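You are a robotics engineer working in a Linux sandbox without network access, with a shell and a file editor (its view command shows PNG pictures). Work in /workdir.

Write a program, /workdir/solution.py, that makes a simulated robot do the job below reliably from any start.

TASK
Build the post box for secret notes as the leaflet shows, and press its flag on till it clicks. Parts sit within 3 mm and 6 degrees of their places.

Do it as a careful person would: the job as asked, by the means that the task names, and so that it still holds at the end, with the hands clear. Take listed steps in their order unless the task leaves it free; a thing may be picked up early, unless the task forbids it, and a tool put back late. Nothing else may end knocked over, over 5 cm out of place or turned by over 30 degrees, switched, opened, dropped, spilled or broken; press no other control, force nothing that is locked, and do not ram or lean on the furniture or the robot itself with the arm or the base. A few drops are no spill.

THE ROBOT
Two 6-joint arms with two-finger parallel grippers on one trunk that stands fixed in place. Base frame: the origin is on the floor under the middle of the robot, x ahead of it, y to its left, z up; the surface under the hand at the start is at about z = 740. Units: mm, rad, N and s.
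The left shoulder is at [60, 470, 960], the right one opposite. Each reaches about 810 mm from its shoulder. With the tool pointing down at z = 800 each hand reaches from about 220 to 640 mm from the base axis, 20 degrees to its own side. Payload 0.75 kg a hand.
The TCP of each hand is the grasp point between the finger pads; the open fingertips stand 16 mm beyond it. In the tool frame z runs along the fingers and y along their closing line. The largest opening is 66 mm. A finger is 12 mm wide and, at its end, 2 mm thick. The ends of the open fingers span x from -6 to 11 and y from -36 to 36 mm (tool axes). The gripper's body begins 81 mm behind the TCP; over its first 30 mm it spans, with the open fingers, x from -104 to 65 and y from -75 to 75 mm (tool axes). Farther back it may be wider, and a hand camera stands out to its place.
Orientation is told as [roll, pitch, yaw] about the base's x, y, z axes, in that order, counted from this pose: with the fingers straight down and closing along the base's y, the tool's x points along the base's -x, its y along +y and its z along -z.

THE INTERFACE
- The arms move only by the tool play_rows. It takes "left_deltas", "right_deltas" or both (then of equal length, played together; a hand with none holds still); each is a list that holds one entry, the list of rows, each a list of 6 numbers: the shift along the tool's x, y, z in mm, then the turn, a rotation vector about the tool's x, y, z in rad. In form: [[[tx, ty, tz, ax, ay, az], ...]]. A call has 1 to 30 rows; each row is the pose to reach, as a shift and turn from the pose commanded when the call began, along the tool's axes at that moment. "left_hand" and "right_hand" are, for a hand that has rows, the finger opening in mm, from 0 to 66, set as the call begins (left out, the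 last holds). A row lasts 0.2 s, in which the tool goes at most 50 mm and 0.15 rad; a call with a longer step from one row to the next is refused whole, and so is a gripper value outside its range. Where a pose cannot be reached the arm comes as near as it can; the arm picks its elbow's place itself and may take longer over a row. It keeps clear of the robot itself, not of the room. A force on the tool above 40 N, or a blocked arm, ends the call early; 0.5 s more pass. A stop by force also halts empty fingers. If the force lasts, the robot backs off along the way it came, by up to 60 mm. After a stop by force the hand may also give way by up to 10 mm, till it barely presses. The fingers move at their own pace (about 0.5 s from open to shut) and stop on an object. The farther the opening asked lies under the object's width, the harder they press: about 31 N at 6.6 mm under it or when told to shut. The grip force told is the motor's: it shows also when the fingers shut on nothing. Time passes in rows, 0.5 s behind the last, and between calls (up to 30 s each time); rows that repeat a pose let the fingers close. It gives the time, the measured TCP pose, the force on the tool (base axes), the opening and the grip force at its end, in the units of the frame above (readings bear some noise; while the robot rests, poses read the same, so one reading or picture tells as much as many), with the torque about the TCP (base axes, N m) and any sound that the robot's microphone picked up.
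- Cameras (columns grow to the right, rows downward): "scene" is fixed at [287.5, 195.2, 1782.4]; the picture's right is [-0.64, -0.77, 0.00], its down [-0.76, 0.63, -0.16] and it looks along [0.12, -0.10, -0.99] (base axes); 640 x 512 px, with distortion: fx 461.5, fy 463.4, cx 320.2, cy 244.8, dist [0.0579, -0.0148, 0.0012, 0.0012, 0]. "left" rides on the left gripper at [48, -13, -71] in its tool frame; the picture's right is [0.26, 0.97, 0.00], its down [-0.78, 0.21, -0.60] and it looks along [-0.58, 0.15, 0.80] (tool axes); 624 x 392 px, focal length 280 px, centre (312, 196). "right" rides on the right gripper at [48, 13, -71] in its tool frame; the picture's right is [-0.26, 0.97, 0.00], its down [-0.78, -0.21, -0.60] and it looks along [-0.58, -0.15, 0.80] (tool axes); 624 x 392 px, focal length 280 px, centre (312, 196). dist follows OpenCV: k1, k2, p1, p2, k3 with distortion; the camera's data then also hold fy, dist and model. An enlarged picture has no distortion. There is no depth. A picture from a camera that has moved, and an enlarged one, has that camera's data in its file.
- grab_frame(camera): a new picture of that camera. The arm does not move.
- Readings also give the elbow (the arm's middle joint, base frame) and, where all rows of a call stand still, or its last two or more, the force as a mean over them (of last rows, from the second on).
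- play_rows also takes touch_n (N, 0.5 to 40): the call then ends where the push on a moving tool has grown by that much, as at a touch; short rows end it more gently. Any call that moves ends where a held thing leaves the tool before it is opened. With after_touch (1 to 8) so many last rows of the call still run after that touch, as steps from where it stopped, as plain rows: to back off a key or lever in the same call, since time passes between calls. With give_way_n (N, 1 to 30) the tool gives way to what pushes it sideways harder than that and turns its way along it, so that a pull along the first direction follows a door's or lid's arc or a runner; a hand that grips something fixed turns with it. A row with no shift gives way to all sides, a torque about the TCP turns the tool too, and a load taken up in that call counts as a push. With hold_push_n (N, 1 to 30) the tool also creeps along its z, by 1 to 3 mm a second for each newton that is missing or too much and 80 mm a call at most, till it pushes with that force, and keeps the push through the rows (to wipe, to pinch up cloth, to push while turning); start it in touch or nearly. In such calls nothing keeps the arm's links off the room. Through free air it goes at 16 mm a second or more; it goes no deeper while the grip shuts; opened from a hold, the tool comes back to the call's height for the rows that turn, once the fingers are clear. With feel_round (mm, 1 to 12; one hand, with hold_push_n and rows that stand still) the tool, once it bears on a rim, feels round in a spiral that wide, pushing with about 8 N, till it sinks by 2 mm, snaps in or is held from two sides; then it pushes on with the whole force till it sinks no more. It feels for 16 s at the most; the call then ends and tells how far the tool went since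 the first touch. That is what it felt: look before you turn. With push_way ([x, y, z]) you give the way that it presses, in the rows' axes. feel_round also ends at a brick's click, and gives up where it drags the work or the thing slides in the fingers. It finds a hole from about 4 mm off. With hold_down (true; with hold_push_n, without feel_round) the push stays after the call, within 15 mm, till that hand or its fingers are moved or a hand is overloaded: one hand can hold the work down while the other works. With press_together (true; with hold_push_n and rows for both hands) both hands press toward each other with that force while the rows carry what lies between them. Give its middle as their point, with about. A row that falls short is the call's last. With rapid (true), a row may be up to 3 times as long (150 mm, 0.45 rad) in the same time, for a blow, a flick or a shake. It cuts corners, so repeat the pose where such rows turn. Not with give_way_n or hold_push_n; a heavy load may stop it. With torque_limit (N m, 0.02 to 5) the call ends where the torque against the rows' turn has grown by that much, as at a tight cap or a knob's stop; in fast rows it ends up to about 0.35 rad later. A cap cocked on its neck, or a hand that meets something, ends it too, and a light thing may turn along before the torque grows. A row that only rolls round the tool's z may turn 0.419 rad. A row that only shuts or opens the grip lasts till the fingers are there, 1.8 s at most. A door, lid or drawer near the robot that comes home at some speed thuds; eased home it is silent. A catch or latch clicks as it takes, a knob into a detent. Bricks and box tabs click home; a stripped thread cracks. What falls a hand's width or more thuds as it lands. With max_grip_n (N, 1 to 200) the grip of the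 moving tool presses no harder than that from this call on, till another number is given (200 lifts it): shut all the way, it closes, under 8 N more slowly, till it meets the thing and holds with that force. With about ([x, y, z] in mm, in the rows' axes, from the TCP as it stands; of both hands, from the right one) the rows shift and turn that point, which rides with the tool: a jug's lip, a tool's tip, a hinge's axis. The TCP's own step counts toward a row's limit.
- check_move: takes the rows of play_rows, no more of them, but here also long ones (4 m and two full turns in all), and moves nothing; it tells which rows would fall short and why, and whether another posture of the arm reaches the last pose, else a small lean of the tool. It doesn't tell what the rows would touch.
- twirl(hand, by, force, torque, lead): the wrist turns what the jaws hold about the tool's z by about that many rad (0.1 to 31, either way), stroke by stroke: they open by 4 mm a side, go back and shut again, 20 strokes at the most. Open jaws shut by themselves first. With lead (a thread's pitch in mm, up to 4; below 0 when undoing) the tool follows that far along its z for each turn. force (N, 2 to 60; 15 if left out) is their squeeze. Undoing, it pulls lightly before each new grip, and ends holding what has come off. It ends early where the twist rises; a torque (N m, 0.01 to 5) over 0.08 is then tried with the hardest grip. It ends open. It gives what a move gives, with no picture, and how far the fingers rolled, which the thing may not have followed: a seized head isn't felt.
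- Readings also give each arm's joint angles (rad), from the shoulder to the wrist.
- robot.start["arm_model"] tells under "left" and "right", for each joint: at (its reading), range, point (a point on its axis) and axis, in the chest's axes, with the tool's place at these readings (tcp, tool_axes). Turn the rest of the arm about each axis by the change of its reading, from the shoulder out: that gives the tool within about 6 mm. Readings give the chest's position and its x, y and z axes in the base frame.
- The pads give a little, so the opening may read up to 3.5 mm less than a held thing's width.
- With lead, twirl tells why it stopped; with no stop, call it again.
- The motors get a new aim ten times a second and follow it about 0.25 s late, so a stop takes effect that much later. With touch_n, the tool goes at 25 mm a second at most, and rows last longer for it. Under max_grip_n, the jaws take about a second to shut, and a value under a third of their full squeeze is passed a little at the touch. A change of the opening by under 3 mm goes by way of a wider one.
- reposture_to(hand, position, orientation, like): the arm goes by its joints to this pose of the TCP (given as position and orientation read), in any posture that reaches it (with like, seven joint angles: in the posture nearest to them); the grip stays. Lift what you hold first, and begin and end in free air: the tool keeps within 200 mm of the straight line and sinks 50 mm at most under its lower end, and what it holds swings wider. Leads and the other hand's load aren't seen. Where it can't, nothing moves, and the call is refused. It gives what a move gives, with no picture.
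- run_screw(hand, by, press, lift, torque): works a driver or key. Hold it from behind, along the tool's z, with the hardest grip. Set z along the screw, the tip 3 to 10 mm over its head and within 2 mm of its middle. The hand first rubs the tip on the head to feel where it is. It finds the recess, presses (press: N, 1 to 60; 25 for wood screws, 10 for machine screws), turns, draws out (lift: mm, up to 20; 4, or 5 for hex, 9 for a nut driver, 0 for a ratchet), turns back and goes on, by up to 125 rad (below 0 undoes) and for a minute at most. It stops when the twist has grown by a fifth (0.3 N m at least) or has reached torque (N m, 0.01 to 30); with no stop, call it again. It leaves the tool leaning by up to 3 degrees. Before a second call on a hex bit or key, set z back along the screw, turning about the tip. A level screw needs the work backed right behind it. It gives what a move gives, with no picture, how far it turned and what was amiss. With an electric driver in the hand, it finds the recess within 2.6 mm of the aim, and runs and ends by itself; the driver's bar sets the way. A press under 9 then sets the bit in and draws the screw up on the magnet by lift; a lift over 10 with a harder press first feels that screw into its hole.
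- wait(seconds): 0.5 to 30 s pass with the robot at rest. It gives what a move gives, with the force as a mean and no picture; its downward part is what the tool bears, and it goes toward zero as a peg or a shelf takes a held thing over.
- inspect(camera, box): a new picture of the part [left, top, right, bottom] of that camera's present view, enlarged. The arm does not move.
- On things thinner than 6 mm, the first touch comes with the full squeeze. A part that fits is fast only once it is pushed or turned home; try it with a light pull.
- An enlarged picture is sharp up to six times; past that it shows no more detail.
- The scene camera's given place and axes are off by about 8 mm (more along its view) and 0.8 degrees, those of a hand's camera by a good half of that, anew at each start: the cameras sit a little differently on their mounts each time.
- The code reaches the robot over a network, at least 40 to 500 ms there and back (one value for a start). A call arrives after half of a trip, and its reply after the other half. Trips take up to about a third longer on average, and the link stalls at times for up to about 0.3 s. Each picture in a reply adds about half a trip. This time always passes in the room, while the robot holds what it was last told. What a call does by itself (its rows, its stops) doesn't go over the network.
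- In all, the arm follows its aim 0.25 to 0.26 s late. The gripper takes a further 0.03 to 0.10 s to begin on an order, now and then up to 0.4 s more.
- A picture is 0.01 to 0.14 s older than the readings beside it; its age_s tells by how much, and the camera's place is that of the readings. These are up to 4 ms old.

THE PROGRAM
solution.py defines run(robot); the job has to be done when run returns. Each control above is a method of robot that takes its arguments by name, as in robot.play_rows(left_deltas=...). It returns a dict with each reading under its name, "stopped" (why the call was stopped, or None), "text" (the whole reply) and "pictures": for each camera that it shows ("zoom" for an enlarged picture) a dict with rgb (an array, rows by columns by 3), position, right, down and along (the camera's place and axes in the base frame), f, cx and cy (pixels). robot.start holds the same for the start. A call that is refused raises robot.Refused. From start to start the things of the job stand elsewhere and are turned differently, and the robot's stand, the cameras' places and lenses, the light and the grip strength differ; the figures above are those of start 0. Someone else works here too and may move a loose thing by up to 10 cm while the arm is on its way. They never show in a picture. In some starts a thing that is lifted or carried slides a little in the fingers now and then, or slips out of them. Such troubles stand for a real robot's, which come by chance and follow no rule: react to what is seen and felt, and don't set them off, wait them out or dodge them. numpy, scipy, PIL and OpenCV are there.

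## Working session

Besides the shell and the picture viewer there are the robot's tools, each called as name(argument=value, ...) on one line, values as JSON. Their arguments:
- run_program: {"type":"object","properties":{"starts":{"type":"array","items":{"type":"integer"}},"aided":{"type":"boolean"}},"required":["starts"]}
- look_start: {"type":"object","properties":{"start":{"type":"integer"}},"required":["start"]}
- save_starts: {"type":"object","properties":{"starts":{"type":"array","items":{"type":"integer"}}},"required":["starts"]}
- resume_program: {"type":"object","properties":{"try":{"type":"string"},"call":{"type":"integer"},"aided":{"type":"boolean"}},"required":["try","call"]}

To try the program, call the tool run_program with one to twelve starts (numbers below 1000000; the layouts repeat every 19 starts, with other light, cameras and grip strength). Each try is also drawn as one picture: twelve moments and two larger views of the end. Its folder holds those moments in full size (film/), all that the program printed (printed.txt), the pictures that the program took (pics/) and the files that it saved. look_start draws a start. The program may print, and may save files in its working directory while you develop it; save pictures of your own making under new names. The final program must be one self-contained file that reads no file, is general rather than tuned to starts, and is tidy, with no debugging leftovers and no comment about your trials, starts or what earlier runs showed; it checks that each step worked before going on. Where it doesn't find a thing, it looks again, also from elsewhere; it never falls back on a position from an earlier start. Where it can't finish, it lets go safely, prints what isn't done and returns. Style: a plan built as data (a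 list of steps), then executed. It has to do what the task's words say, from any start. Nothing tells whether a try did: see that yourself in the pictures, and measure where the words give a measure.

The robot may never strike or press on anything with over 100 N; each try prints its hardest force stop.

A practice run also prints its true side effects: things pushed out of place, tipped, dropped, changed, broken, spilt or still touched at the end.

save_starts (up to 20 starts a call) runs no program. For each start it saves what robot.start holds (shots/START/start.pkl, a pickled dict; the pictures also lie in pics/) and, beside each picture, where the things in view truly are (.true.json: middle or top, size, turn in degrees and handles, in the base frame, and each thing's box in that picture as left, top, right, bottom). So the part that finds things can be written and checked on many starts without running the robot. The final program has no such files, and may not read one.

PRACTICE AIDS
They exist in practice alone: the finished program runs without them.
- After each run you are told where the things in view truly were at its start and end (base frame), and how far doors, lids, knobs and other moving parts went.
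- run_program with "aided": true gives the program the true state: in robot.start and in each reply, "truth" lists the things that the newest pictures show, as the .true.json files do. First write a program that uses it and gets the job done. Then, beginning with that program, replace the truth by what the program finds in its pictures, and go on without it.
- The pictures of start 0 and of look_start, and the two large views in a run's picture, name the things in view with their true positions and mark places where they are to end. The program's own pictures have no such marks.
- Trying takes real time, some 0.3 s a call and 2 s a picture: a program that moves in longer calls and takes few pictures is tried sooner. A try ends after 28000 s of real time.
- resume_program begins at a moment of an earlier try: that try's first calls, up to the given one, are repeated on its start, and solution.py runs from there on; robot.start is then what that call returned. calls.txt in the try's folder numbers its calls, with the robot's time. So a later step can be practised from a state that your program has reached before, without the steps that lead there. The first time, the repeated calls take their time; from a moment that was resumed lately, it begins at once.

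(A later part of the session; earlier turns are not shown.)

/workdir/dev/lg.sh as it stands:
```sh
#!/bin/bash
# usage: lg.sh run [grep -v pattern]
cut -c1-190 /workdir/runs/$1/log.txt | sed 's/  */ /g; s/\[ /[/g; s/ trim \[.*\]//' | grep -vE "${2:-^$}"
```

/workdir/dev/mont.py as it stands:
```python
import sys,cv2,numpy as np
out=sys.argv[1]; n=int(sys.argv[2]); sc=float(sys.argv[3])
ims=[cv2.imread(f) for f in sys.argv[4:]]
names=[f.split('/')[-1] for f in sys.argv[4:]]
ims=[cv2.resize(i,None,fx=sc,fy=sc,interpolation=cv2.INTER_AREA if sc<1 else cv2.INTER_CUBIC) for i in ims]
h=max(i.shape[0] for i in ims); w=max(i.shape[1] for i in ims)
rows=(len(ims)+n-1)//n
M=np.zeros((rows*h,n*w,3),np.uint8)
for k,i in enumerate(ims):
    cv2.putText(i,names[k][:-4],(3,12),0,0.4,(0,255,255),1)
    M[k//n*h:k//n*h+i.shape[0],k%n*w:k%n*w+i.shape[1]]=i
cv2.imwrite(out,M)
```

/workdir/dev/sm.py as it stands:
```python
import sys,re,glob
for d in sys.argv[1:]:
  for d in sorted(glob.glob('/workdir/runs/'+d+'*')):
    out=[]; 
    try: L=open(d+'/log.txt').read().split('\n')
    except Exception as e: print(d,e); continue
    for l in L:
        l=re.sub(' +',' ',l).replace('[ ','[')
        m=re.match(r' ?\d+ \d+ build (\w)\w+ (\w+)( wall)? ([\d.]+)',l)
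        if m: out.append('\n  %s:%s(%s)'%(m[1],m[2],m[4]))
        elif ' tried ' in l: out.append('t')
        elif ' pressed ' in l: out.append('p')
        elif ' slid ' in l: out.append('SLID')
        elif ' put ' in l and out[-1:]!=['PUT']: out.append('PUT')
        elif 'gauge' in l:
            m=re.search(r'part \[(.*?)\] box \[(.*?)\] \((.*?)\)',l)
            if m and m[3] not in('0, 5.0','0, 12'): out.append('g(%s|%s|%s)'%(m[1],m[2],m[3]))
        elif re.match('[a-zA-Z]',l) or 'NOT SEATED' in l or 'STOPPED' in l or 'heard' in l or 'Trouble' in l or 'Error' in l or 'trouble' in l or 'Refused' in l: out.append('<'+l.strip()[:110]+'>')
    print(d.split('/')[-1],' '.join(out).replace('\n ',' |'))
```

run_program(starts=[113,115,117,119,120,121,122,124,125,126,127,129])

```text
start 113: the program ran to its end; ended at 1085 s after 526 calls; force stops 0; side effects: none; picture: runs/036_start113/film.png
truly, at the start (base frame, mm): post box base middle [346.0, 95.0, 750.0], turned 22.0 degrees; grooved post middle [330.0, 208.0, 785.0], turned -107.0 degrees; grooved post middle [348.0, 338.0, 785.0], turned 23.0 degrees; grooved post middle [500.0, 205.0, 785.0], turned -74.0 degrees; grooved post middle [393.0, 336.0, 785.0], turned 163.0 degrees; slotted wall middle [328.0, -105.0, 783.0], turned -90.0 degrees; plywood wall middle [404.0, -105.0, 783.0], turned -90.0 degrees; plywood wall middle [366.0, -105.0, 783.0], turned -90.0 degrees; plywood wall middle [442.0, -105.0, 783.0], turned -90.0 degrees; post box roof middle [500.0, 326.0, 765.0], turned 115.0 degrees; flag middle [487.0, 127.0, 769.0], turned -91.0 degrees; stick-on wax seal middle [412.0, 505.0, 787.0], turned -90.0 degrees; seal holder middle [443.0, 505.0, 762.0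], turned -90.0 degrees; note bundle middle [395.0, -345.0, 748.0], turned -6.0 degrees; leaflet middle [745.0, 175.0, 873.0], turned -88.0 degrees; creased sheet right corner middle [342.0, 613.0, 751.0], turned to -16.0 degrees (shut -180.0, open 0.0)
truly, at the end (base frame, mm): post box base middle [312.0, 22.0, 750.0], turned 1.0 degrees; grooved post middle [354.0, 64.0, 791.0], turned -179.0 degrees; grooved post middle [270.0, -21.0, 791.0], turned 1.0 degrees; grooved post middle [355.0, -20.0, 791.0], turned 91.0 degrees; plywood wall middle [312.0, -20.0, 797.0], turned 1.0 degrees; plywood wall middle [354.0, 22.0, 797.0], turned -89.0 degrees; post box roof middle [312.0, 21.0, 855.0], turned 1.0 degrees; flag middle [312.0, 12.0, 902.0], turned -180.0 degrees; stick-on wax seal middle [412.0, 505.0, 787.0], turned -90.0 degrees; pink mailer left front ear middle [280.0, -522.0, 741.0], turned to -0.0 degrees (shut 90.0, open 0.0); pink mailer left inner wall middle [363.0, -454.0, 741.0], turned to 0.0 degrees (shut 90.0, open 0.0); pink mailer left wall top middle [363.0, -485.0, 741.0], turned to 0.0 degrees (shut 90.0, open 0.0); pink mailer left outer wall middle [363.0, -516.0, 741.0], turned to -0.0 degrees (shut 90.0, open 0.0); seal holder middle [443.0, 505.0, 762.0], turned -90.0 degrees; creased sheet right corner middle [342.0, 613.0, 751.0], turned to -16.0 degrees (shut -180.0, open 0.0); note bundle middle [395.0, -345.0, 748.0], turned -6.0 degrees
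truly, parts that move: creased sheet right corner turns from -180 (shut) to 0 (open) degrees: -16 at the start, -16 to -16 on the way, -16 at the end; creased sheet front flap turns from 180 (shut) to 0 (open) degrees: 17.9 at the start, 17.9 to 17.9 on the way, 17.9 at the end; pink mailer left front ear turns from 90 (shut) to 0 (open) degrees: -0 at the start, -0 to -0 on the way, -0 at the end; pink mailer left wall top turns from 90 (shut) to 0 (open) degrees: 0 at the start, 0 to 0 on the way, 0 at the end; pink mailer left inner wall turns from 90 (shut) to 0 (open) degrees: 0 at the start, 0 to 0 on the way, 0 at the end; pink mailer left outer wall turns from 90 (shut) to 0 (open) degrees: -0 at the start, -0 to -0 on the way, -0 at the end; pink mailer left back ear turns from 90 (shut) to 0 (open) degrees: 0 at the start, 0 to 0 on the way, 0 at the end

start 115: the program ran to its end; ended at 1076 s after 506 calls; force stops 0; side effects: none; picture: runs/036_start115/film.png
truly, at the start (base frame, mm): post box base middle [418.0, -68.0, 750.0], turned 118.0 degrees; grooved post middle [306.0, 12.0, 785.0], turned -89.0 degrees; grooved post middle [332.0, 52.0, 785.0], turned -2.0 degrees; grooved post middle [412.0, 147.0, 785.0], turned -79.0 degrees; grooved post middle [479.0, 69.0, 785.0], turned -178.0 degrees; slotted wall middle [378.0, -205.0, 783.0], turned -90.0 degrees; plywood wall middle [454.0, -205.0, 783.0], turned -90.0 degrees; plywood wall middle [416.0, -205.0, 783.0], turned -90.0 degrees; plywood wall middle [492.0, -205.0, 783.0], turned -90.0 degrees; post box roof middle [546.0, 221.0, 765.0], turned -68.0 degrees; flag middle [619.0, 79.0, 769.0], turned -65.0 degrees; stick-on wax seal middle [462.0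, 405.0, 787.0], turned -90.0 degrees; note bundle middle [445.0, -445.0, 748.0], turned -6.0 degrees; seal holder middle [493.0, 405.0, 762.0], turned -90.0 degrees; pink mailer left inner wall middle [413.0, -554.0, 741.0], turned to 0.0 degrees (shut 90.0, open 0.0); creased sheet right corner middle [392.0, 513.0, 751.0], turned to -16.0 degrees (shut -180.0, open 0.0)
truly, at the end (base frame, mm): post box base middle [332.0, -3.0, 750.0], turned 94.0 degrees; grooved post middle [377.0, -42.0, 791.0], turned 94.0 degrees; grooved post middle [372.0, 42.0, 791.0], turned -176.0 degrees; grooved post middle [292.0, -48.0, 791.0], turned 4.0 degrees; grooved post middle [287.0, 37.0, 791.0], turned -87.0 degrees; slotted wall middle [290.0, -6.0, 797.0], turned -87.0 degrees; plywood wall middle [330.0, 39.0, 797.0], turned 3.0 degrees; post box roof middle [333.0, -3.0, 855.0], turned -176.0 degrees; flag middle [342.0, -3.0, 902.0], turned -87.0 degrees; stick-on wax seal middle [462.0, 405.0, 787.0], turned -90.0 degrees; creased sheet right corner middle [392.0, 513.0, 751.0], turned to -16.0 degrees (shut -180.0, open 0.0); note bundle middle [445.0, -445.0, 748.0], turned -6.0 degrees; pink mailer left inner wall middle [413.0, -554.0, 741.0], turned to 0.0 degrees (shut 90.0, open 0.0); pink mailer left front ear middle [330.0, -622.0, 741.0], turned to -0.0 degrees (shut 90.0, open 0.0); pink mailer left wall top middle [413.0, -585.0, 741.0], turned to 0.0 degrees (shut 90.0, open 0.0); seal holder middle [493.0, 405.0, 762.0], turned -90.0 degrees
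truly, parts that move: pink mailer left inner wall turns from 90 (shut) to 0 (open) degrees: 0 at the start, 0 to 0 on the way, 0 at the end; creased sheet right corner turns from -180 (shut) to 0 (open) degrees: -16 at the start, -16 to -16 on the way, -16 at the end; creased sheet front flap turns from 180 (shut) to 0 (open) degrees: 17.9 at the start, 17.9 to 17.9 on the way, 17.9 at the end; pink mailer left front ear turns from 90 (shut) to 0 (open) degrees: -0 at the start, -0 to -0 on the way, -0 at the end; pink mailer left wall top turns from 90 (shut) to 0 (open) degrees: 0 at the start, 0 to 0 on the way, 0 at the end; pink mailer left outer wall turns from 90 (shut) to 0 (open) degrees: -0 at the start, -0 to -0 on the way, -0 at the end

start 117: the program ran to its end; ended at 1049 s after 491 calls; force stops 0; side effects: none; picture: runs/036_start117/film.png
truly, at the start (base frame, mm): post box base middle [444.0, -84.0, 750.0], turned -20.0 degrees; grooved post middle [338.0, 23.0, 785.0], turned -96.0 degrees; grooved post middle [420.0, 183.0, 785.0], turned 19.0 degrees; grooved post middle [464.0, 52.0, 785.0], turned -99.0 degrees; grooved post middle [412.0, 39.0, 785.0], turned 159.0 degrees; slotted wall middle [378.0, -255.0, 783.0], turned -90.0 degrees; plywood wall middle [454.0, -255.0, 783.0], turned -90.0 degrees; plywood wall middle [416.0, -255.0, 783.0], turned -90.0 degrees; plywood wall middle [492.0, -255.0, 783.0], turned -90.0 degrees; post box roof middle [569.0, 156.0, 765.0], turned -75.0 degrees; flag middle [286.0, -117.0, 769.0], turned 28.0 degrees; stick-on wax seal middle [462.0, 355.0, 787.0], turned -90.0 degrees; seal holder middle [493.0, 355.0, 762.0], turned -90.0 degrees; note bundle middle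 [445.0, -495.0, 748.0], turned -6.0 degrees
truly, at the end (base frame, mm): post box base middle [329.0, 1.0, 750.0], turned 14.0 degrees; grooved post middle [359.0, 52.0, 791.0], turned -165.0 degrees; grooved post middle [380.0, -29.0, 791.0], turned 104.0 degrees; grooved post middle [277.0, 31.0, 791.0], turned -76.0 degrees; grooved post middle [298.0, -50.0, 791.0], turned 14.0 degrees; slotted wall middle [340.0, -40.0, 797.0], turned 15.0 degrees; plywood wall middle [319.0, 42.0, 797.0], turned 15.0 degrees; plywood wall middle [370.0, 12.0, 797.0], turned 104.0 degrees; plywood wall middle [288.0, -9.0, 797.0], turned 104.0 degrees; post box roof middle [329.0, 1.0, 855.0], turned -165.0 degrees; flag middle [327.0, 10.0, 902.0], turned 13.0 degrees; creased sheet right corner middle [392.0, 463.0, 751.0], turned to -16.0 degrees (shut -180.0, open 0.0); stick-on wax seal middle [462.0, 355.0, 787.0], turned -90.0 degrees; creased sheet front flap middle [409.0, 580.0, 750.0], turned to 17.9 degrees (shut 180.0, open 0.0); note bundle middle [445.0, -495.0, 748.0], turned -6.0 degrees; pink mailer left inner wall middle [413.0, -604.0, 741.0], turned to 0.0 degrees (shut 90.0, open 0.0)
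truly, parts that move: creased sheet right corner turns from -180 (shut) to 0 (open) degrees: -16 at the start, -16 to -16 on the way, -16 at the end; creased sheet front flap turns from 180 (shut) to 0 (open) degrees: 17.9 at the start, 17.9 to 17.9 on the way, 17.9 at the end; pink mailer left inner wall turns from 90 (shut) to 0 (open) degrees: 0 at the start, 0 to 0 on the way, 0 at the end; pink mailer left wall top turns from 90 (shut) to 0 (open) degrees: 0 at the start, 0 to 0 on the way, 0 at the end; pink mailer left front ear turns from 90 (shut) to 0 (open) degrees: -0 at the start, -0 to -0 on the way, -0 at the end; pink mailer left outer wall turns from 90 (shut) to 0 (open) degrees: -0 at the start, -0 to -0 on the way, -0 at the end

start 119: the program ran to its end; ended at 1138 s after 569 calls; force stops 0; side effects: none; picture: runs/036_start119/film.png
truly, at the start (base frame, mm): post box base middle [477.0, 56.0, 750.0], turned 69.0 degrees; grooved post middle [410.0, 170.0, 785.0], turned -71.0 degrees; grooved post middle [481.0, 233.0, 785.0], turned -34.0 degrees; grooved post middle [530.0, 167.0, 785.0], turned -98.0 degrees; grooved post middle [523.0, 236.0, 785.0], turned -174.0 degrees; slotted wall middle [478.0, -155.0, 783.0], turned -90.0 degrees; plywood wall middle [554.0, -155.0, 783.0], turned -90.0 degrees; plywood wall middle [516.0, -155.0, 783.0], turned -90.0 degrees; plywood wall middle [592.0, -155.0, 783.0], turned -90.0 degrees; post box roof middle [671.0, 216.0, 765.0], turned 133.0 degrees; flag middle [414.0, -132.0, 769.0], turned -32.0 degrees; creased sheet left corner middle [492.0, 798.0, 751.0], turned to -16.0 degrees (shut -180.0, open 0.0); creased sheet front flap middle [509.0,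 680.0, 750.0], turned to 17.9 degrees (shut 180.0, open 0.0); creased sheet right corner middle [492.0, 563.0, 751.0], turned to -16.0 degrees (shut -180.0, open 0.0); creased sheet middle [585.0, 680.0, 740.0], turned -90.0 degrees; note bundle middle [545.0, -395.0, 748.0], turned -6.0 degrees
truly, at the end (base frame, mm): post box base middle [431.0, -32.0, 750.0], turned 97.0 degrees; grooved post middle [468.0, 15.0, 791.0], turned -173.0 degrees; grooved post middle [384.0, 5.0, 791.0], turned -83.0 degrees; grooved post middle [394.0, -78.0, 791.0], turned 7.0 degrees; grooved post middle [478.0, -68.0, 791.0], turned 97.0 degrees; plywood wall middle [427.0, 10.0, 797.0], turned -173.0 degrees; post box roof middle [432.0, -32.0, 855.0], turned 96.0 degrees; flag middle [440.0, -31.0, 902.0], turned -85.0 degrees; pink mailer left front ear middle [430.0, -572.0, 741.0], turned to -0.0 degrees (shut 90.0, open 0.0); creased sheet right corner middle [492.0, 563.0, 751.0], turned to -16.0 degrees (shut -180.0, open 0.0); pink mailer left inner wall middle [513.0, -504.0, 741.0], turned to 0.0 degrees (shut 90.0, open 0.0); stick-on wax seal middle [562.0, 455.0, 787.0], turned -90.0 degrees; pink mailer left wall top middle [513.0, -535.0, 741.0], turned to 0.0 degrees (shut 90.0, open 0.0); pink mailer left outer wall middle [513.0, -565.0, 741.0], turned to -0.0 degrees (shut 90.0, open 0.0); pink mailer front wall middle [429.0, -680.0, 741.0], turned to 0.0 degrees (shut 90.0, open 0.0); note bundle middle [545.0, -395.0, 748.0], turned -6.0 degrees
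truly, parts that move: creased sheet left corner turns from -180 (shut) to 0 (open) degrees: -16 at the start, -16 to -16 on the way, -16 at the end; creased sheet front flap turns from 180 (shut) to 0 (open) degrees: 17.9 at the start, 17.9 to 17.9 on the way, 17.9 at the end; creased sheet right corner turns from -180 (shut) to 0 (open) degrees: -16 at the start, -16 to -16 on the way, -16 at the end; pink mailer left front ear turns from 90 (shut) to 0 (open) degrees: -0 at the start, -0 to -0 on the way, -0 at the end; pink mailer left inner wall turns from 90 (shut) to 0 (open) degrees: 0 at the start, 0 to 0 on the way, 0 at the end; pink mailer left wall top turns from 90 (shut) to 0 (open) degrees: 0 at the start, 0 to 0 on the way, 0 at the end; pink mailer left outer wall turns from 90 (shut) to 0 (open) degrees: -0 at the start, -0 to -0 on the way, -0 at the end; pink mailer front wall turns from 90 (shut) to 0 (open) degrees: 0 at the start, 0 to 0 on the way, 0 at the end

start 120: the program ran to its end; ended at 1350 s after 559 calls; force stops 0; side effects: none; picture: runs/036_start120/film.png
truly, at the start (base frame, mm): post box base middle [423.0, 9.0, 750.0], turned 179.0 degrees; grooved post middle [280.0, 26.0, 785.0], turned -100.0 degrees; grooved post middle [384.0, 227.0, 785.0], turned -19.0 degrees; grooved post middle [504.0, 114.0, 785.0], turned -60.0 degrees; grooved post middle [349.0, 117.0, 785.0], turned 174.0 degrees; slotted wall middle [328.0, -205.0, 783.0], turned -90.0 degrees; plywood wall middle [404.0, -205.0, 783.0], turned -90.0 degrees; plywood wall middle [366.0, -205.0, 783.0], turned -90.0 degrees; plywood wall middle [442.0, -205.0, 783.0], turned -90.0 degrees; post box roof middle [488.0,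 228.0, 765.0], turned 158.0 degrees; flag middle [297.0, -68.0, 769.0], turned 143.0 degrees; note bundle middle [395.0, -445.0, 748.0], turned -6.0 degrees; leaflet middle [745.0, -26.0, 873.0], turned -85.0 degrees; stick-on wax seal middle [412.0, 405.0, 787.0], turned -90.0 degrees
truly, at the end (base frame, mm): post box base middle [313.0, -8.0, 750.0], turned 166.0 degrees; grooved post middle [364.0, 23.0, 791.0], turned 166.0 degrees; grooved post middle [343.0, -59.0, 791.0], turned 76.0 degrees; grooved post middle [282.0, 43.0, 791.0], turned -104.0 degrees; grooved post middle [261.0, -38.0, 791.0], turned -14.0 degrees; slotted wall middle [323.0, 33.0, 797.0], turned 166.0 degrees; plywood wall middle [302.0, -48.0, 797.0], turned -14.0 degrees; plywood wall middle [354.0, -17.0, 797.0], turned 76.0 degrees; plywood wall middle [272.0, 3.0, 797.0], turned 76.0 degrees; post box roof middle [313.0, -7.0, 855.0], turned 75.0 degrees; flag middle [311.0, -15.0, 902.0], turned 166.0 degrees; stick-on wax seal middle [412.0, 405.0, 787.0], turned -90.0 degrees; creased sheet right corner middle [342.0, 513.0, 751.0], turned to -16.0 degrees (shut -180.0, open 0.0); note bundle middle [395.0, -445.0, 748.0], turned -6.0 degrees; pink mailer left inner wall middle [363.0, -554.0, 741.0], turned to 0.0 degrees (shut 90.0, open 0.0); seal holder middle [443.0, 405.0, 762.0], turned -90.0 degrees
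truly, parts that move: creased sheet right corner turns from -180 (shut) to 0 (open) degrees: -16 at the start, -16 to -16 on the way, -16 at the end; creased sheet front flap turns from 180 (shut) to 0 (open) degrees: 17.9 at the start, 17.9 to 17.9 on the way, 17.9 at the end; pink mailer left inner wall turns from 90 (shut) to 0 (open) degrees: 0 at the start, 0 to 0 on the way, 0 at the end; pink mailer left wall top turns from 90 (shut) to 0 (open) degrees: 0 at the start, 0 to 0 on the way, 0 at the end; pink mailer left outer wall turns from 90 (shut) to 0 (open) degrees: -0 at the start, -0 to -0 on the way, -0 at the end; pink mailer left back ear turns from 90 (shut) to 0 (open) degrees: 0 at the start, 0 to 0 on the way, 0 at the end

start 121: the program ran to its end; ended at 1047 s after 456 calls; force stops 0; side effects: none; picture: runs/036_start121/film.png
truly, at the start (base frame, mm): post box base middle [480.0, 84.0, 750.0], turned 31.0 degrees; grooved post middle [302.0, 251.0, 785.0], turned -86.0 degrees; grooved post middle [400.0, 379.0, 785.0], turned -12.0 degrees; grooved post middle [361.0, 248.0, 785.0], turned -114.0 degrees; grooved post middle [423.0, 326.0, 785.0], turned -147.0 degrees; slotted wall middle [378.0, -55.0, 783.0], turned -90.0 degrees; plywood wall middle [454.0, -55.0, 783.0], turned -90.0 degrees; plywood wall middle [416.0, -55.0, 783.0], turned -90.0 degrees; plywood wall middle [492.0, -55.0, 783.0], turned -90.0 degrees; post box roof middle [550.0, 320.0, 765.0], turned -138.0 degrees; flag middle [548.0, -160.0, 769.0], turned 168.0 degrees; stick-on wax seal middle [462.0, 555.0, 787.0], turned -90.0 degrees; seal holder middle [493.0, 555.0, 762.0], turned -90.0 degrees; note bundle middle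 [445.0, -295.0, 748.0], turned -6.0 degrees; creased sheet right corner middle [392.0, 663.0, 751.0], turned to -16.0 degrees (shut -180.0, open 0.0); pink mailer left inner wall middle [413.0, -404.0, 741.0], turned to 0.0 degrees (shut 90.0, open 0.0)
truly, at the end (base frame, mm): post box base middle [342.0, 74.0, 750.0], turned 31.0 degrees; grooved post middle [346.0, -15.0, 769.0], turned 29.0 degrees; grooved post middle [400.0, 379.0, 785.0], turned -12.0 degrees; grooved post middle [284.0, 88.0, 791.0], turned -59.0 degrees; grooved post middle [423.0, 326.0, 785.0], turned -147.0 degrees; slotted wall middle [380.0, -55.0, 783.0], turned -90.0 degrees; plywood wall middle [454.0, -55.0, 783.0], turned -90.0 degrees; plywood wall middle [416.0, -55.0, 783.0], turned -90.0 degrees; plywood wall middle [492.0, -55.0, 783.0], turned -90.0 degrees; post box roof middle [550.0, 320.0, 765.0], turned -138.0 degrees; flag middle [548.0, -160.0, 769.0], turned 168.0 degrees; pink mailer left front ear middle [330.0, -472.0, 741.0], turned to -0.0 degrees (shut 90.0, open 0.0); stick-on wax seal middle [462.0, 555.0, 787.0], turned -90.0 degrees; pink mailer left outer wall middle [413.0, -466.0, 741.0], turned to -0.0 degrees (shut 90.0, open 0.0); pink mailer front wall middle [329.0, -580.0, 741.0], turned to 0.0 degrees (shut 90.0, open 0.0); pink mailer left wall top middle [413.0, -435.0, 741.0], turned to 0.0 degrees (shut 90.0, open 0.0)
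truly, parts that move: creased sheet right corner turns from -180 (shut) to 0 (open) degrees: -16 at the start, -16 to -16 on the way, -16 at the end; pink mailer left inner wall turns from 90 (shut) to 0 (open) degrees: 0 at the start, 0 to 0 on the way, 0 at the end; pink mailer left front ear turns from 90 (shut) to 0 (open) degrees: -0 at the start, -0 to -0 on the way, -0 at the end; pink mailer front wall turns from 90 (shut) to 0 (open) degrees: 0 at the start, 0 to 0 on the way, 0 at the end; pink mailer left outer wall turns from 90 (shut) to 0 (open) degrees: -0 at the start, -0 to -0 on the way, -0 at the end; pink mailer left wall top turns from 90 (shut) to 0 (open) degrees: 0 at the start, 0 to 0 on the way, 0 at the end; creased sheet front flap turns from 180 (shut) to 0 (open) degrees: 17.9 at the start, 17.9 to 17.9 on the way, 17.9 at the end

start 122: the program ran to its end; ended at 1139 s after 520 calls; force stops 0; side effects: none; picture: runs/036_start122/film.png
truly, at the start (base frame, mm): post box base middle [512.0, -119.0, 750.0], turned 61.0 degrees; grooved post middle [321.0, 36.0, 785.0], turned -71.0 degrees; grooved post middle [364.0, 172.0, 785.0], turned -6.0 degrees; grooved post middle [377.0, 64.0, 785.0], turned -75.0 degrees; grooved post middle [417.0, 135.0, 785.0], turned -153.0 degrees; slotted wall middle [378.0, -255.0, 783.0], turned -90.0 degrees; plywood wall middle [454.0, -255.0, 783.0], turned -90.0 degrees; plywood wall middle [416.0, -255.0, 783.0], turned -90.0 degrees; plywood wall middle [492.0, -255.0, 783.0], turned -90.0 degrees; post box roof middle [576.0, 80.0, 765.0], turned -59.0 degrees; flag middle [310.0, -266.0, 769.0], turned -60.0 degrees; stick-on wax seal middle [462.0,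 355.0, 787.0], turned -90.0 degrees; seal holder middle [493.0, 355.0, 762.0], turned -90.0 degrees; note bundle middle [445.0, -495.0, 748.0], turned -6.0 degrees
truly, at the end (base frame, mm): post box base middle [339.0, 7.0, 750.0], turned 93.0 degrees; grooved post middle [294.0, 47.0, 791.0], turned -87.0 degrees; grooved post middle [383.0, -33.0, 791.0], turned 93.0 degrees; grooved post middle [378.0, 52.0, 791.0], turned -177.0 degrees; grooved post middle [299.0, -37.0, 791.0], turned 3.0 degrees; slotted wall middle [381.0, 9.0, 797.0], turned 94.0 degrees; plywood wall middle [297.0, 5.0, 797.0], turned 93.0 degrees; plywood wall middle [336.0, 49.0, 797.0], turned 3.0 degrees; plywood wall middle [341.0, -35.0, 797.0], turned 3.0 degrees; post box roof middle [338.0, 7.0, 855.0], turned -88.0 degrees; flag middle [330.0, 6.0, 902.0], turned 96.0 degrees; creased sheet right corner middle [392.0, 463.0, 751.0], turned to -16.0 degrees (shut -180.0, open 0.0); note bundle middle [445.0, -495.0, 748.0], turned -6.0 degrees; creased sheet front flap middle [409.0, 580.0, 750.0], turned to 17.9 degrees (shut 180.0, open 0.0); pink mailer left inner wall middle [413.0, -604.0, 741.0], turned to 0.0 degrees (shut 90.0, open 0.0); pink mailer left wall top middle [413.0, -635.0, 741.0], turned to 0.0 degrees (shut 90.0, open 0.0)
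truly, parts that move: creased sheet right corner turns from -180 (shut) to 0 (open) degrees: -16 at the start, -16 to -16 on the way, -16 at the end; creased sheet front flap turns from 180 (shut) to 0 (open) degrees: 17.9 at the start, 17.9 to 17.9 on the way, 17.9 at the end; pink mailer left inner wall turns from 90 (shut) to 0 (open) degrees: 0 at the start, 0 to 0 on the way, 0 at the end; pink mailer left wall top turns from 90 (shut) to 0 (open) degrees: 0 at the start, 0 to 0 on the way, 0 at the end; pink mailer left front ear turns from 90 (shut) to 0 (open) degrees: -0 at the start, -0 to -0 on the way, -0 at the end; pink mailer left outer wall turns from 90 (shut) to 0 (open) degrees: -0 at the start, -0 to -0 on the way, -0 at the end

start 124: the program ran to its end; ended at 1340 s after 556 calls; force stops 0; side effects: none; picture: runs/036_start124/film.png
truly, at the start (base frame, mm): post box base middle [561.0, 122.0, 750.0], turned -174.0 degrees; grooved post middle [317.0, 290.0, 785.0], turned -60.0 degrees; grooved post middle [381.0, 311.0, 785.0], turned 10.0 degrees; grooved post middle [303.0, 175.0, 785.0], turned -87.0 degrees; grooved post middle [439.0, 310.0, 785.0], turned 174.0 degrees; slotted wall middle [378.0, -55.0, 783.0], turned -90.0 degrees; plywood wall middle [454.0, -55.0, 783.0], turned -90.0 degrees; plywood wall middle [416.0, -55.0, 783.0], turned -90.0 degrees; plywood wall middle [492.0, -55.0, 783.0], turned -90.0 degrees; post box roof middle [578.0, 356.0, 765.0], turned 13.0 degrees; flag middle [421.0, 69.0, 769.0], turned -49.0 degrees; stick-on wax seal middle [462.0, 555.0, 787.0], turned -90.0 degrees; note bundle middle [445.0, -295.0, 748.0], turned -6.0 degrees; seal holder middle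 [493.0, 555.0, 762.0], turned -90.0 degrees
truly, at the end (base frame, mm): post box base middle [327.0, 74.0, 750.0], turned 177.0 degrees; grooved post middle [282.0, 34.0, 791.0], turned -3.0 degrees; grooved post middle [366.0, 29.0, 791.0], turned 87.0 degrees; grooved post middle [287.0, 118.0, 791.0], turned -93.0 degrees; grooved post middle [371.0, 113.0, 791.0], turned 177.0 degrees; slotted wall middle [329.0, 116.0, 797.0], turned 177.0 degrees; plywood wall middle [325.0, 32.0, 797.0], turned 177.0 degrees; plywood wall middle [285.0, 76.0, 797.0], turned -93.0 degrees; plywood wall middle [368.0, 71.0, 797.0], turned -93.0 degrees; post box roof middle [327.0, 73.0, 855.0], turned -93.0 degrees; flag middle [326.0, 64.0, 902.0], turned 175.0 degrees; pink mailer left front ear middle [330.0, -472.0, 741.0], turned to -0.0 degrees (shut 90.0, open 0.0); stick-on wax seal middle [462.0, 555.0, 787.0], turned -90.0 degrees; pink mailer left outer wall middle [413.0, -465.0, 741.0], turned to -0.0 degrees (shut 90.0, open 0.0); pink mailer left wall top middle [413.0, -435.0, 741.0], turned to 0.0 degrees (shut 90.0, open 0.0); pink mailer front wall middle [329.0, -580.0, 741.0], turned to 0.0 degrees (shut 90.0, open 0.0)
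truly, parts that move: creased sheet right corner turns from -180 (shut) to 0 (open) degrees: -16 at the start, -16 to -16 on the way, -16 at the end; creased sheet front flap turns from 180 (shut) to 0 (open) degrees: 17.9 at the start, 17.9 to 17.9 on the way, 17.9 at the end; pink mailer left front ear turns from 90 (shut) to 0 (open) degrees: -0 at the start, -0 to -0 on the way, -0 at the end; pink mailer front wall turns from 90 (shut) to 0 (open) degrees: 0 at the start, 0 to 0 on the way, 0 at the end; pink mailer left outer wall turns from 90 (shut) to 0 (open) degrees: -0 at the start, -0 to -0 on the way, -0 at the end; pink mailer left wall top turns from 90 (shut) to 0 (open) degrees: 0 at the start, 0 to 0 on the way, 0 at the end; pink mailer left inner wall turns from 90 (shut) to 0 (open) degrees: 0 at the start, 0 to 0 on the way, 0 at the end; pink mailer left back ear turns from 90 (shut) to 0 (open) degrees: 0 at the start, 0 to 0 on the way, 0 at the end

start 125: the program ran to its end; ended at 905 s after 433 calls; force stops 0; side effects: none; picture: runs/036_start125/film.png
truly, at the start (base frame, mm): post box base middle [344.0, -35.0, 750.0], turned -2.0 degrees; grooved post middle [378.0, 74.0, 785.0], turned -107.0 degrees; grooved post middle [323.0, 142.0, 785.0], turned -20.0 degrees; grooved post middle [436.0, -39.0, 785.0], turned -94.0 degrees; grooved post middle [336.0, 93.0, 785.0], turned -148.0 degrees; slotted wall middle [378.0, -255.0, 783.0], turned -90.0 degrees; plywood wall middle [454.0, -255.0, 783.0], turned -90.0 degrees; plywood wall middle [416.0, -255.0, 783.0], turned -90.0 degrees; plywood wall middle [492.0, -255.0, 783.0], turned -90.0 degrees; post box roof middle [542.0, 74.0, 765.0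], turned 94.0 degrees; flag middle [308.0, -229.0, 769.0], turned 112.0 degrees; note bundle middle [445.0, -495.0, 748.0], turned -6.0 degrees; pink mailer left inner wall middle [413.0, -604.0, 741.0], turned to 0.0 degrees (shut 90.0, open 0.0)
truly, at the end (base frame, mm): post box base middle [344.0, -34.0, 750.0], turned -2.0 degrees; grooved post middle [388.0, 6.0, 791.0], turned 178.0 degrees; grooved post middle [304.0, 9.0, 791.0], turned -92.0 degrees; grooved post middle [385.0, -78.0, 791.0], turned 88.0 degrees; grooved post middle [301.0, -75.0, 791.0], turned -2.0 degrees; slotted wall middle [387.0, -36.0, 797.0], turned 88.0 degrees; plywood wall middle [302.0, -33.0, 797.0], turned 88.0 degrees; plywood wall middle [346.0, 8.0, 797.0], turned -2.0 degrees; plywood wall middle [343.0, -77.0, 797.0], turned -2.0 degrees; post box roof middle [345.0, -35.0, 855.0], turned 88.0 degrees; flag middle [336.0, -35.0, 902.0], turned 86.0 degrees; creased sheet right corner middle [392.0, 463.0, 751.0], turned to -16.0 degrees (shut -180.0, open 0.0); creased sheet front flap middle [409.0, 580.0, 750.0], turned to 17.9 degrees (shut 180.0, open 0.0); note bundle middle [445.0, -495.0, 748.0], turned -6.0 degrees; stick-on wax seal middle [462.0, 355.0, 787.0], turned -90.0 degrees; pink mailer left inner wall middle [413.0, -604.0, 741.0], turned to 0.0 degrees (shut 90.0, open 0.0)
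truly, parts that move: pink mailer left inner wall turns from 90 (shut) to 0 (open) degrees: 0 at the start, 0 to 0 on the way, 0 at the end; creased sheet right corner turns from -180 (shut) to 0 (open) degrees: -16 at the start, -16 to -16 on the way, -16 at the end; creased sheet front flap turns from 180 (shut) to 0 (open) degrees: 17.9 at the start, 17.9 to 17.9 on the way, 17.9 at the end; pink mailer left wall top turns from 90 (shut) to 0 (open) degrees: 0 at the start, 0 to 0 on the way, 0 at the end; pink mailer left outer wall turns from 90 (shut) to 0 (open) degrees: -0 at the start, -0 to -0 on the way, -0 at the end; pink mailer left back ear turns from 90 (shut) to 0 (open) degrees: 0 at the start, 0 to 0 on the way, 0 at the end; creased sheet left corner turns from -180 (shut) to 0 (open) degrees: -16 at the start, -16 to -16 on the way, -16 at the end

start 126: the program ran to its end; ended at 921 s after 491 calls; force stops 0; side effects: none; picture: runs/036_start126/film.png
truly, at the start (base frame, mm): post box base middle [369.0, -93.0, 750.0], turned -124.0 degrees; grooved post middle [334.0, 29.0, 785.0], turned -100.0 degrees; grooved post middle [350.0, 160.0, 785.0], turned -5.0 degrees; grooved post middle [405.0, 60.0, 785.0], turned -85.0 degrees; grooved post middle [337.0, 110.0, 785.0], turned -174.0 degrees; slotted wall middle [378.0, -255.0, 783.0], turned -90.0 degrees; plywood wall middle [454.0, -255.0, 783.0], turned -90.0 degrees; plywood wall middle [416.0, -255.0, 783.0], turned -90.0 degrees; plywood wall middle [492.0, -255.0, 783.0], turned -90.0 degrees; post box roof middle [617.0, 146.0, 765.0], turned -81.0 degrees; flag middle [526.0, 39.0, 769.0], turned -19.0 degrees; note bundle middle [445.0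, -495.0, 748.0], turned -6.0 degrees; stick-on wax seal middle [462.0, 355.0, 787.0], turned -90.0 degrees
truly, at the end (base frame, mm): post box base middle [333.0, 2.0, 750.0], turned -170.0 degrees; grooved post middle [382.0, -32.0, 791.0], turned 100.0 degrees; grooved post middle [347.0, 206.0, 750.0], turned 1.0 degrees; grooved post middle [285.0, 36.0, 791.0], turned -80.0 degrees; grooved post middle [367.0, 51.0, 791.0], turned -170.0 degrees; slotted wall middle [378.0, -255.0, 783.0], turned -90.0 degrees; plywood wall middle [454.0, -255.0, 783.0], turned -90.0 degrees; plywood wall middle [416.0, -255.0, 783.0], turned -90.0 degrees; plywood wall middle [492.0, -255.0, 783.0], turned -90.0 degrees; post box roof middle [617.0, 146.0, 765.0], turned -81.0 degrees; flag middle [526.0, 39.0, 769.0], turned -19.0 degrees; creased sheet right corner middle [392.0, 463.0, 751.0], turned to -16.0 degrees (shut -180.0, open 0.0); note bundle middle [445.0, -495.0, 748.0], turned -6.0 degrees; stick-on wax seal middle [462.0, 355.0, 787.0], turned -90.0 degrees; creased sheet front flap middle [409.0, 580.0, 750.0], turned to 17.9 degrees (shut 180.0, open 0.0); pink mailer left inner wall middle [413.0, -604.0, 741.0], turned to 0.0 degrees (shut 90.0, open 0.0)
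truly, parts that move: creased sheet right corner turns from -180 (shut) to 0 (open) degrees: -16 at the start, -16 to -16 on the way, -16 at the end; creased sheet front flap turns from 180 (shut) to 0 (open) degrees: 17.9 at the start, 17.9 to 17.9 on the way, 17.9 at the end; pink mailer left inner wall turns from 90 (shut) to 0 (open) degrees: 0 at the start, 0 to 0 on the way, 0 at the end; pink mailer left wall top turns from 90 (shut) to 0 (open) degrees: 0 at the start, 0 to 0 on the way, 0 at the end; pink mailer left outer wall turns from 90 (shut) to 0 (open) degrees: -0 at the start, -0 to -0 on the way, -0 at the end; pink mailer left back ear turns from 90 (shut) to 0 (open) degrees: 0 at the start, 0 to 0 on the way, 0 at the end

start 127: the program ran to its end; ended at 1081 s after 512 calls; force stops 0; side effects: none; picture: runs/036_start127/film.png
truly, at the start (base frame, mm): post box base middle [493.0, -125.0, 750.0], turned 91.0 degrees; grooved post middle [326.0, 72.0, 785.0], turned -72.0 degrees; grooved post middle [290.0, 9.0, 785.0], turned -21.0 degrees; grooved post middle [562.0, 30.0, 785.0], turned -119.0 degrees; grooved post middle [438.0, 155.0, 785.0], turned -162.0 degrees; slotted wall middle [378.0, -255.0, 783.0], turned -90.0 degrees; plywood wall middle [454.0, -255.0, 783.0], turned -90.0 degrees; plywood wall middle [416.0, -255.0, 783.0], turned -90.0 degrees; plywood wall middle [492.0, -255.0, 783.0], turned -90.0 degrees; post box roof middle [550.0, 133.0, 765.0], turned 86.0 degrees; flag middle [568.0, -289.0, 769.0], turned 145.0 degrees; stick-on wax seal middle [462.0, 355.0, 787.0], turned -90.0 degrees; note bundle middle [445.0, -495.0, 748.0], turned -6.0 degrees; seal holder middle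 [493.0, 355.0, 762.0], turned -90.0 degrees; leaflet middle [741.0, -119.0, 873.0], turned -91.0 degrees
truly, at the end (base frame, mm): post box base middle [322.0, -8.0, 750.0], turned 89.0 degrees; grooved post middle [281.0, 35.0, 791.0], turned -90.0 degrees; grooved post middle [365.0, 34.0, 791.0], turned 179.0 degrees; grooved post middle [562.0, 30.0, 785.0], turned -119.0 degrees; grooved post middle [423.0, 213.0, 750.0], turned -170.0 degrees; slotted wall middle [378.0, -255.0, 783.0], turned -90.0 degrees; plywood wall middle [454.0, -255.0, 783.0], turned -90.0 degrees; plywood wall middle [416.0, -255.0, 783.0], turned -90.0 degrees; plywood wall middle [492.0, -255.0, 783.0], turned -90.0 degrees; post box roof middle [550.0, 133.0, 765.0], turned 86.0 degrees; flag middle [568.0, -289.0, 769.0], turned 145.0 degrees; creased sheet right corner middle [392.0, 463.0, 751.0], turned to -16.0 degrees (shut -180.0, open 0.0); note bundle middle [445.0, -495.0, 748.0], turned -6.0 degrees; stick-on wax seal middle [462.0, 355.0, 787.0], turned -90.0 degrees; creased sheet front flap middle [409.0, 580.0, 750.0], turned to 17.9 degrees (shut 180.0, open 0.0); pink mailer left inner wall middle [413.0, -604.0, 741.0], turned to 0.0 degrees (shut 90.0, open 0.0)
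truly, parts that move: creased sheet right corner turns from -180 (shut) to 0 (open) degrees: -16 at the start, -16 to -16 on the way, -16 at the end; creased sheet front flap turns from 180 (shut) to 0 (open) degrees: 17.9 at the start, 17.9 to 17.9 on the way, 17.9 at the end; pink mailer left inner wall turns from 90 (shut) to 0 (open) degrees: 0 at the start, 0 to 0 on the way, 0 at the end; pink mailer left wall top turns from 90 (shut) to 0 (open) degrees: 0 at the start, 0 to 0 on the way, 0 at the end; pink mailer left front ear turns from 90 (shut) to 0 (open) degrees: -0 at the start, -0 to -0 on the way, -0 at the end; pink mailer left outer wall turns from 90 (shut) to 0 (open) degrees: -0 at the start, -0 to -0 on the way, -0 at the end

start 129: the program ran to its end; ended at 1224 s after 549 calls; force stops 0; side effects: none; picture: runs/036_start129/film.png
truly, at the start (base frame, mm): post box base middle [515.0, -101.0, 750.0], turned 69.0 degrees; grooved post middle [393.0, 16.0, 785.0], turned -112.0 degrees; grooved post middle [429.0, 60.0, 785.0], turned -18.0 degrees; grooved post middle [495.0, 69.0, 785.0], turned -91.0 degrees; grooved post middle [497.0, 153.0, 785.0], turned -178.0 degrees; slotted wall middle [428.0, -255.0, 783.0], turned -90.0 degrees; plywood wall middle [504.0, -255.0, 783.0], turned -90.0 degrees; plywood wall middle [466.0, -255.0, 783.0], turned -90.0 degrees; plywood wall middle [542.0, -255.0, 783.0], turned -90.0 degrees; post box roof middle [601.0, 104.0, 765.0], turned 67.0 degrees; flag middle [636.0, -194.0, 769.0], turned 36.0 degrees; note bundle middle [495.0, -495.0, 748.0], turned -6.0 degrees; pink mailer left inner wall middle [463.0, -604.0, 741.0], turned to 0.0 degrees (shut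 90.0, open 0.0); pink mailer left wall top middle [463.0, -635.0, 741.0], turned to 0.0 degrees (shut 90.0, open 0.0); pink mailer left outer wall middle [463.0, -666.0, 741.0], turned to -0.0 degrees (shut 90.0, open 0.0); stick-on wax seal middle [512.0, 355.0, 787.0], turned -90.0 degrees
truly, at the end (base frame, mm): post box base middle [376.0, -10.0, 750.0], turned 90.0 degrees; grooved post middle [418.0, 32.0, 791.0], turned 180.0 degrees; grooved post middle [418.0, -52.0, 791.0], turned 90.0 degrees; grooved post middle [334.0, 32.0, 791.0], turned -90.0 degrees; grooved post middle [334.0, -52.0, 791.0], turned 0.0 degrees; slotted wall middle [334.0, -10.0, 797.0], turned -90.0 degrees; plywood wall middle [377.0, 32.0, 797.0], turned 0.0 degrees; post box roof middle [376.0, -9.0, 855.0], turned 0.0 degrees; flag middle [385.0, -9.0, 902.0], turned -89.0 degrees; creased sheet right corner middle [442.0, 463.0, 751.0], turned to -16.0 degrees (shut -180.0, open 0.0); creased sheet front flap middle [459.0, 580.0, 750.0], turned to 17.9 degrees (shut 180.0, open 0.0); stick-on wax seal middle [512.0, 355.0, 787.0], turned -90.0 degrees; note bundle middle [495.0, -495.0, 748.0], turned -6.0 degrees; pink mailer left inner wall middle [463.0, -604.0, 741.0], turned to 0.0 degrees (shut 90.0, open 0.0); pink mailer left front ear middle [380.0, -672.0, 741.0], turned to -0.0 degrees (shut 90.0, open 0.0); pink mailer left wall top middle [463.0, -635.0, 741.0], turned to 0.0 degrees (shut 90.0, open 0.0)
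truly, parts that move: pink mailer left inner wall turns from 90 (shut) to 0 (open) degrees: 0 at the start, 0 to 0 on the way, 0 at the end; pink mailer left wall top turns from 90 (shut) to 0 (open) degrees: 0 at the start, 0 to 0 on the way, 0 at the end; pink mailer left outer wall turns from 90 (shut) to 0 (open) degrees: -0 at the start, -0 to -0 on the way, -0 at the end; pink mailer left front ear turns from 90 (shut) to 0 (open) degrees: -0 at the start, -0 to -0 on the way, -0 at the end; creased sheet right corner turns from -180 (shut) to 0 (open) degrees: -16 at the start, -16 to -16 on the way, -16 at the end; creased sheet front flap turns from 180 (shut) to 0 (open) degrees: 17.9 at the start, 17.9 to 17.9 on the way, 17.9 at the end; creased sheet left corner turns from -180 (shut) to 0 (open) degrees: -16 at the start, -16 to -16 on the way, -16 at the end
```

```bash
cd /workdir; python dev/sm.py 036_ | sed 's/stand the \(\w*\) post in the base/P\1/g' | cut -c1-900
```

```text
036_start113  | l:post(0.02) t t t t t  | l:post(0.02) t  | l:post(0.02) t  | l:post(0.02) t PUT SLID  | r:yellow(0.03) t  | l:blue(0.28) t  | r:blue(0.05) t  | l:red(0.35) t  | l:roof(0.02) t  | l:flag(0.02) t <call 520 play_rows heard: snap> <The post box is built.> <real time 1114 cpu 132>
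036_start115  | r:post(0.75) t  | l:post(0.37) t t SLID  | l:post(0.1) t t t t  | l:post(0.02) t g(0.6, 0.45|0.83, 0.85|0, 30) t  | r:yellow(0.31) t  | r:blue(0.76) t  | r:blue(0.02) t  | r:red(0.02) t  | l:roof(0.02) t  | l:flag(0.81) g(0.51, 0.56|0.86, 0.87|0, 30) t <call 499 play_rows heard: snap> <The post box is built.> <real time 1158 cpu 138>
036_start117 PUT SLID  | r:post(0.06) t  | r:post(0.48) t  | l:post(0.03) t SLID  | l:post(0.35) t t  | r:yellow(0.59) t  | r:blue(0.63) t  | r:blue(0.02) t  | r:red(0.02) t  | l:roof(0.02) t  | r:flag(0.1) t <call 485 play_rows heard: snap> <The post box is built.> <real time 1096 cpu 133>
036_start119 PUT  | l:post(0.69) t  | l:post(0.24) t t t  | l:post(0.06) t SLID  | l:post(1.92) t t t t SLID  | r:yellow(1.3) t  | r:blue(1.16) t  | r:blue(0.28) t  | r:red(0.14) t  | l:roof(0.93) t  | r:flag(0.29) t <call 563 play_rows heard: snap> <The post box is built.> <real time 1174 cpu 149>
036_start120 PUT SLID  | r:post(0.03) t  | r:post(0.81) t SLID  | l:post(0.61) t t t  | l:post(0.02) t t  | r:yellow(0.02) t  | r:blue(0.04) t  | r:blue(0.02) t  | r:red(1.04) t  | l:roof(0.02) t t t  | r:flag(0.02) g(0.82, 0.54|0.81, 0.88|0, 30) t <call 552 play_rows heard: snap> <The post box is built.> <real time 1294 cpu 168>
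036_start121 SLID  | l:post(0.02) t  | l:post(0.02) <call 136 play_rows STOPPED stopped in row 1 (left hand): the held thing left the tool; the commanded pose is n> <Psecond: the post slipped out of the fingers> <Psecond: can't find the post> <Psecond: can't find the post> <Psecond: can't find the post> <Psecond: can't find the post> <Psecond: can't find the post> PUT <real time 1117 cpu 197>
036_start122 <Pfirst: the fingers met something at the base>  | r:post(0.69) t t t  | r:post(0.04) t SLID  | l:post(0.48) t  | l:post(0.07) g(0.72, 0.43|0.93, 0.91|0, 30) t  | r:yellow(0.02) t  | r:blue(0.95) t  | r:blue(0.02) t  | r:red(0.38) t  | l:roof(0.28) t  | r:flag(0.81) t <call 513 play_rows heard: snap> <The post box is built.> <real time 1196 cpu 158>
036_start124 PUT SLID  | l:post(0.02) t t t  | l:post(0.02) t t t  | l:post(0.02) t t  | l:post(0.02) t PUT  | r:yellow(0.59) t  | l:blue(0.28) t SLID  | r:blue(1.32) t  | l:red(0.02) t  | l:roof(0.02) t  | l:flag(0.02) t <call 550 play_rows heard: snap> <The post box is built.> <real time 1255 cpu 149>
036_start125  | l:post(0.28) t  | r:post(0.1) t  | r:post(0.48) t  | l:post(0.02) t  | r:yellow(0.02) t  | r:blue(0.46) t  | r:blue(0.02) t  | r:red(0.1) t  | l:roof(0.3) t  | r:flag(0.02) t <call 427 play_rows heard: snap> <The post box is built.> <real time 989 cpu 124>
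036_start126  | r:post(0.08) g(0.74, 0.57|0.88, 0.88|-0.15, 14) t t  | r:post(0.28) t  | r:post(0.34) t SLID  | l:post(0.19) <call 205 play_rows STOPPED stopped in row 12 (left hand): the held thing left the tool; the commanded pose is > <call 205 play_rows heard: thud> <Pfourth: the post slipped out of the fingers> <Pfourth: can't find the post> <Pfourth: can't find the post> <Pfourth: can't find the post>  | l:post(0.15) <Pfourth: the post is not where it was>  | l:post(0.15) <Pfourth: the post is not where it was> PUT <real time 1093 cpu 193>
036_start127 SLID  | r:post(0.03) t t  | r:post(0.02) t SLID  | l:post(0.53) <call 188 play_rows STOPPED stopped in row 12 (left hand): the held thing left the tool; the commanded pose is > <call 188 play_rows heard: thud> <Pthird: the post slipped out of the fingers> <Pthird: can't find the post> <Pthird: can't find the post> <Pthird: can't find the post> <Pthird: can't find the post> <Pthird: can't find the post> PUT <real time 1140 cpu 191>
036_start129 <Pfirst: the fingers missed the base> SLID  | r:post(0.1) t t  | r:post(0.6) t SLID  | l:post(0.62) t t  | l:post(0.02) t  | r:yellow(0.47) t t  | r:blue(1.11) t  | r:blue(0.03) t  | r:red(0.03) t  | l:roof(0.32) t PUT  | r:flag(0.35) t <call 543 play_rows heard: snap> <The post box is built.> <real time 1197 cpu 153>
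```

```bash
cd /workdir; for r in 121 126 127; do dev/lg.sh 036_start$r "sink|down" | grep -B4 -A3 "left the tool" | cut -c1-170; n=$(grep -o "call [0-9]* play_rows STOPPED" runs/036_start$r/log.txt | head -1 | cut -d' ' -f2); sed -n "$((n-3)),$((n+1))p" runs/036_start$r/calls.txt; done; ls runs/036_start121/st | tr '\n' ' '; grep -h clutter runs/036_start12[167]/log.txt
```

```text
 125 311 v032 examine 0.90 0.9 0.92 [-0.12 0.07 0.35] [0.01 0.04 0.03]
 125 311 build left post 0.02 [300.62 252.24 740. ] [42. -42. 6.] [0. 0. 62.] 10.0
 128 329 v033 spot 0.87 0.87 [305.11 250.87 740.26] -0.2
 133 338 l closed [0.39 -0.35 -0.04 -0.16 -0.04 -0.09] F [0.3 -0.7 0.8] w 19.1
 call 136 play_rows STOPPED stopped in row 1 (left hand): the held thing left the tool; the commanded pose is now the measured one
stand the second post in the base: the post slipped out of the fingers
 141 358 v034 sight 0.92 scene base [337.37 73.52 750.08] -59.0
 142 358 v035 sight 0.77 scene rack [430.03 -56.26 750.88] -0.3
133 338.5 s play_rows
134 340.4 s play_rows
135 347.4 s play_rows
136 348.6 s play_rows
137 349.7 s reposture_to
 195 401 v037 spot 0.95 0.92 [335.65 0.14 739.91] -0.5
 195 401 build left post 0.19 [352.7 161.57 740. ] [-42. 42. 6.] [0. 0. 62.] 10.0
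 198 412 v038 spot 0.91 0.91 [352.36 159.88 738.54] -0.5
 203 420 l closed [-0.64 0.43 -0.54 -0.38 0.06 -0.13] F [0.4 0.4 4.2] w 19.2
 call 205 play_rows STOPPED stopped in row 12 (left hand): the held thing left the tool; the commanded pose is now the measured one
 call 205 play_rows heard: thud
stand the fourth post in the base: the post slipped out of the fingers
 210 432 v039 sight 0.91 scene base [334.35 2.94 745.43] 99.6
202 417.9 s play_rows
203 419.5 s play_rows
204 421.0 s play_rows
205 423.9 s play_rows
206 424.7 s reposture_to
 177 377 v034 spot 0.89 0.86 [319.34 -9.88 740.11] -1.0
 177 377 build left post 0.53 [434.58 152.69 740. ] [-42. -42. 6.] [0. 0. 62.] 19.0
 181 394 v035 spot 0.77 0.77 [436.41 154.82 738.68] 3.7
 186 402 l closed [0.54 -0.2 0.07 -0.18 -0.05 0.25] F [0.4 -0.5 1.8] w 19.1
 call 188 play_rows STOPPED stopped in row 12 (left hand): the held thing left the tool; the commanded pose is now the measured one
 call 188 play_rows heard: thud
stand the third post in the base: the post slipped out of the fingers
 193 415 v036 sight 0.93 scene base [319.17 -10.2 735.79] 89.2
185 399.8 s play_rows
186 401.5 s play_rows
187 403.2 s play_rows
188 406.1 s play_rows
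189 407.1 s reposture_to
0000_survey.pkl 0064_survey.pkl 0074_make_room.pkl 0075_spot.pkl 0091_spot.pkl 0094_spot.pkl 0103_gauge.pkl 0109_gauge.pkl 0116_gauge.pkl 0123_examine.pkl 0125_make_room.pkl 0127_spot.pkl 0139_survey.pkl 0203_survey.pkl 0266_survey.pkl 0329_survey.pkl 0391_survey.pkl   14     8 v009 clutter 966
  74   166 v025 clutter 824
 153   358 v046 clutter 805
 217   495 v091 clutter 804
 280   634 v135 clutter 805
 343   769 v179 clutter 824
 405   904 v222 clutter 804
  14     8 v009 clutter 869
  60   117 v018 clutter 853
 220   432 v049 clutter 867
 282   542 v093 clutter 863
 344   646 v137 clutter 866
 407   754 v182 clutter 863
 455   835 v216 clutter 866
  14     8 v009 clutter 1010
  57   102 v018 clutter 973
 204   415 v047 clutter 980
 269   549 v091 clutter 982
 333   680 v134 clutter 981
 397   812 v177 clutter 980
 460   944 v219 clutter 981
```

```bash
cd /workdir; python dev/mont.py dev/a.png 3 0.7 runs/036_start121/v046.jpg runs/036_start126/v049.jpg runs/036_start127/v047.jpg runs/036_start121/v034.jpg runs/036_start121/v043.jpg runs/036_start126/v046.jpg; dev/lg.sh 036_start121 | sed -n '/slipped/,/clutter/p' | cut -c1-90 | head -14
```

```text
stand the second post in the base: the post slipped out of the fingers
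 141 358 v034 sight 0.92 scene base [337.37 73.52 750.08] -59.0
 142 358 v035 sight 0.77 scene rack [430.03 -56.26 750.88] -0.3
 143 358 v036 sight 0.75 scene roof [547.18 318.59 753.5 ] -48.4
 144 358 v037 sight 0.26 scene post [321.46 15.79 777.48] 31.3
 145 358 v038 sight 0.78 scene post [419.27 325.99 753.92] -147.7
 146 358 v039 sight 0.93 scene post [398.34 379.43 749.34] -12.0
 147 358 v040 sight 0.72 scene flag [539.55 -150.36 762.72] 168.6
 149 358 v041 sight 0.36 scene post [330.11 5.58 722.98] -151.1
 150 358 v042 sight 0.18 scene post [415.27 -271.13 744.88] -52.1
 151 358 v043 sight 0.36 scene post [810.68 99.32 733.4 ] -58.2
 152 358 v044 sight 0.27 scene post [842.9 253.27 733.67] 33.5
 153 358 v045 sight 0.26 scene post [780.79 -42.82 735.35] 76.2
 153 358 v046 clutter 805
```

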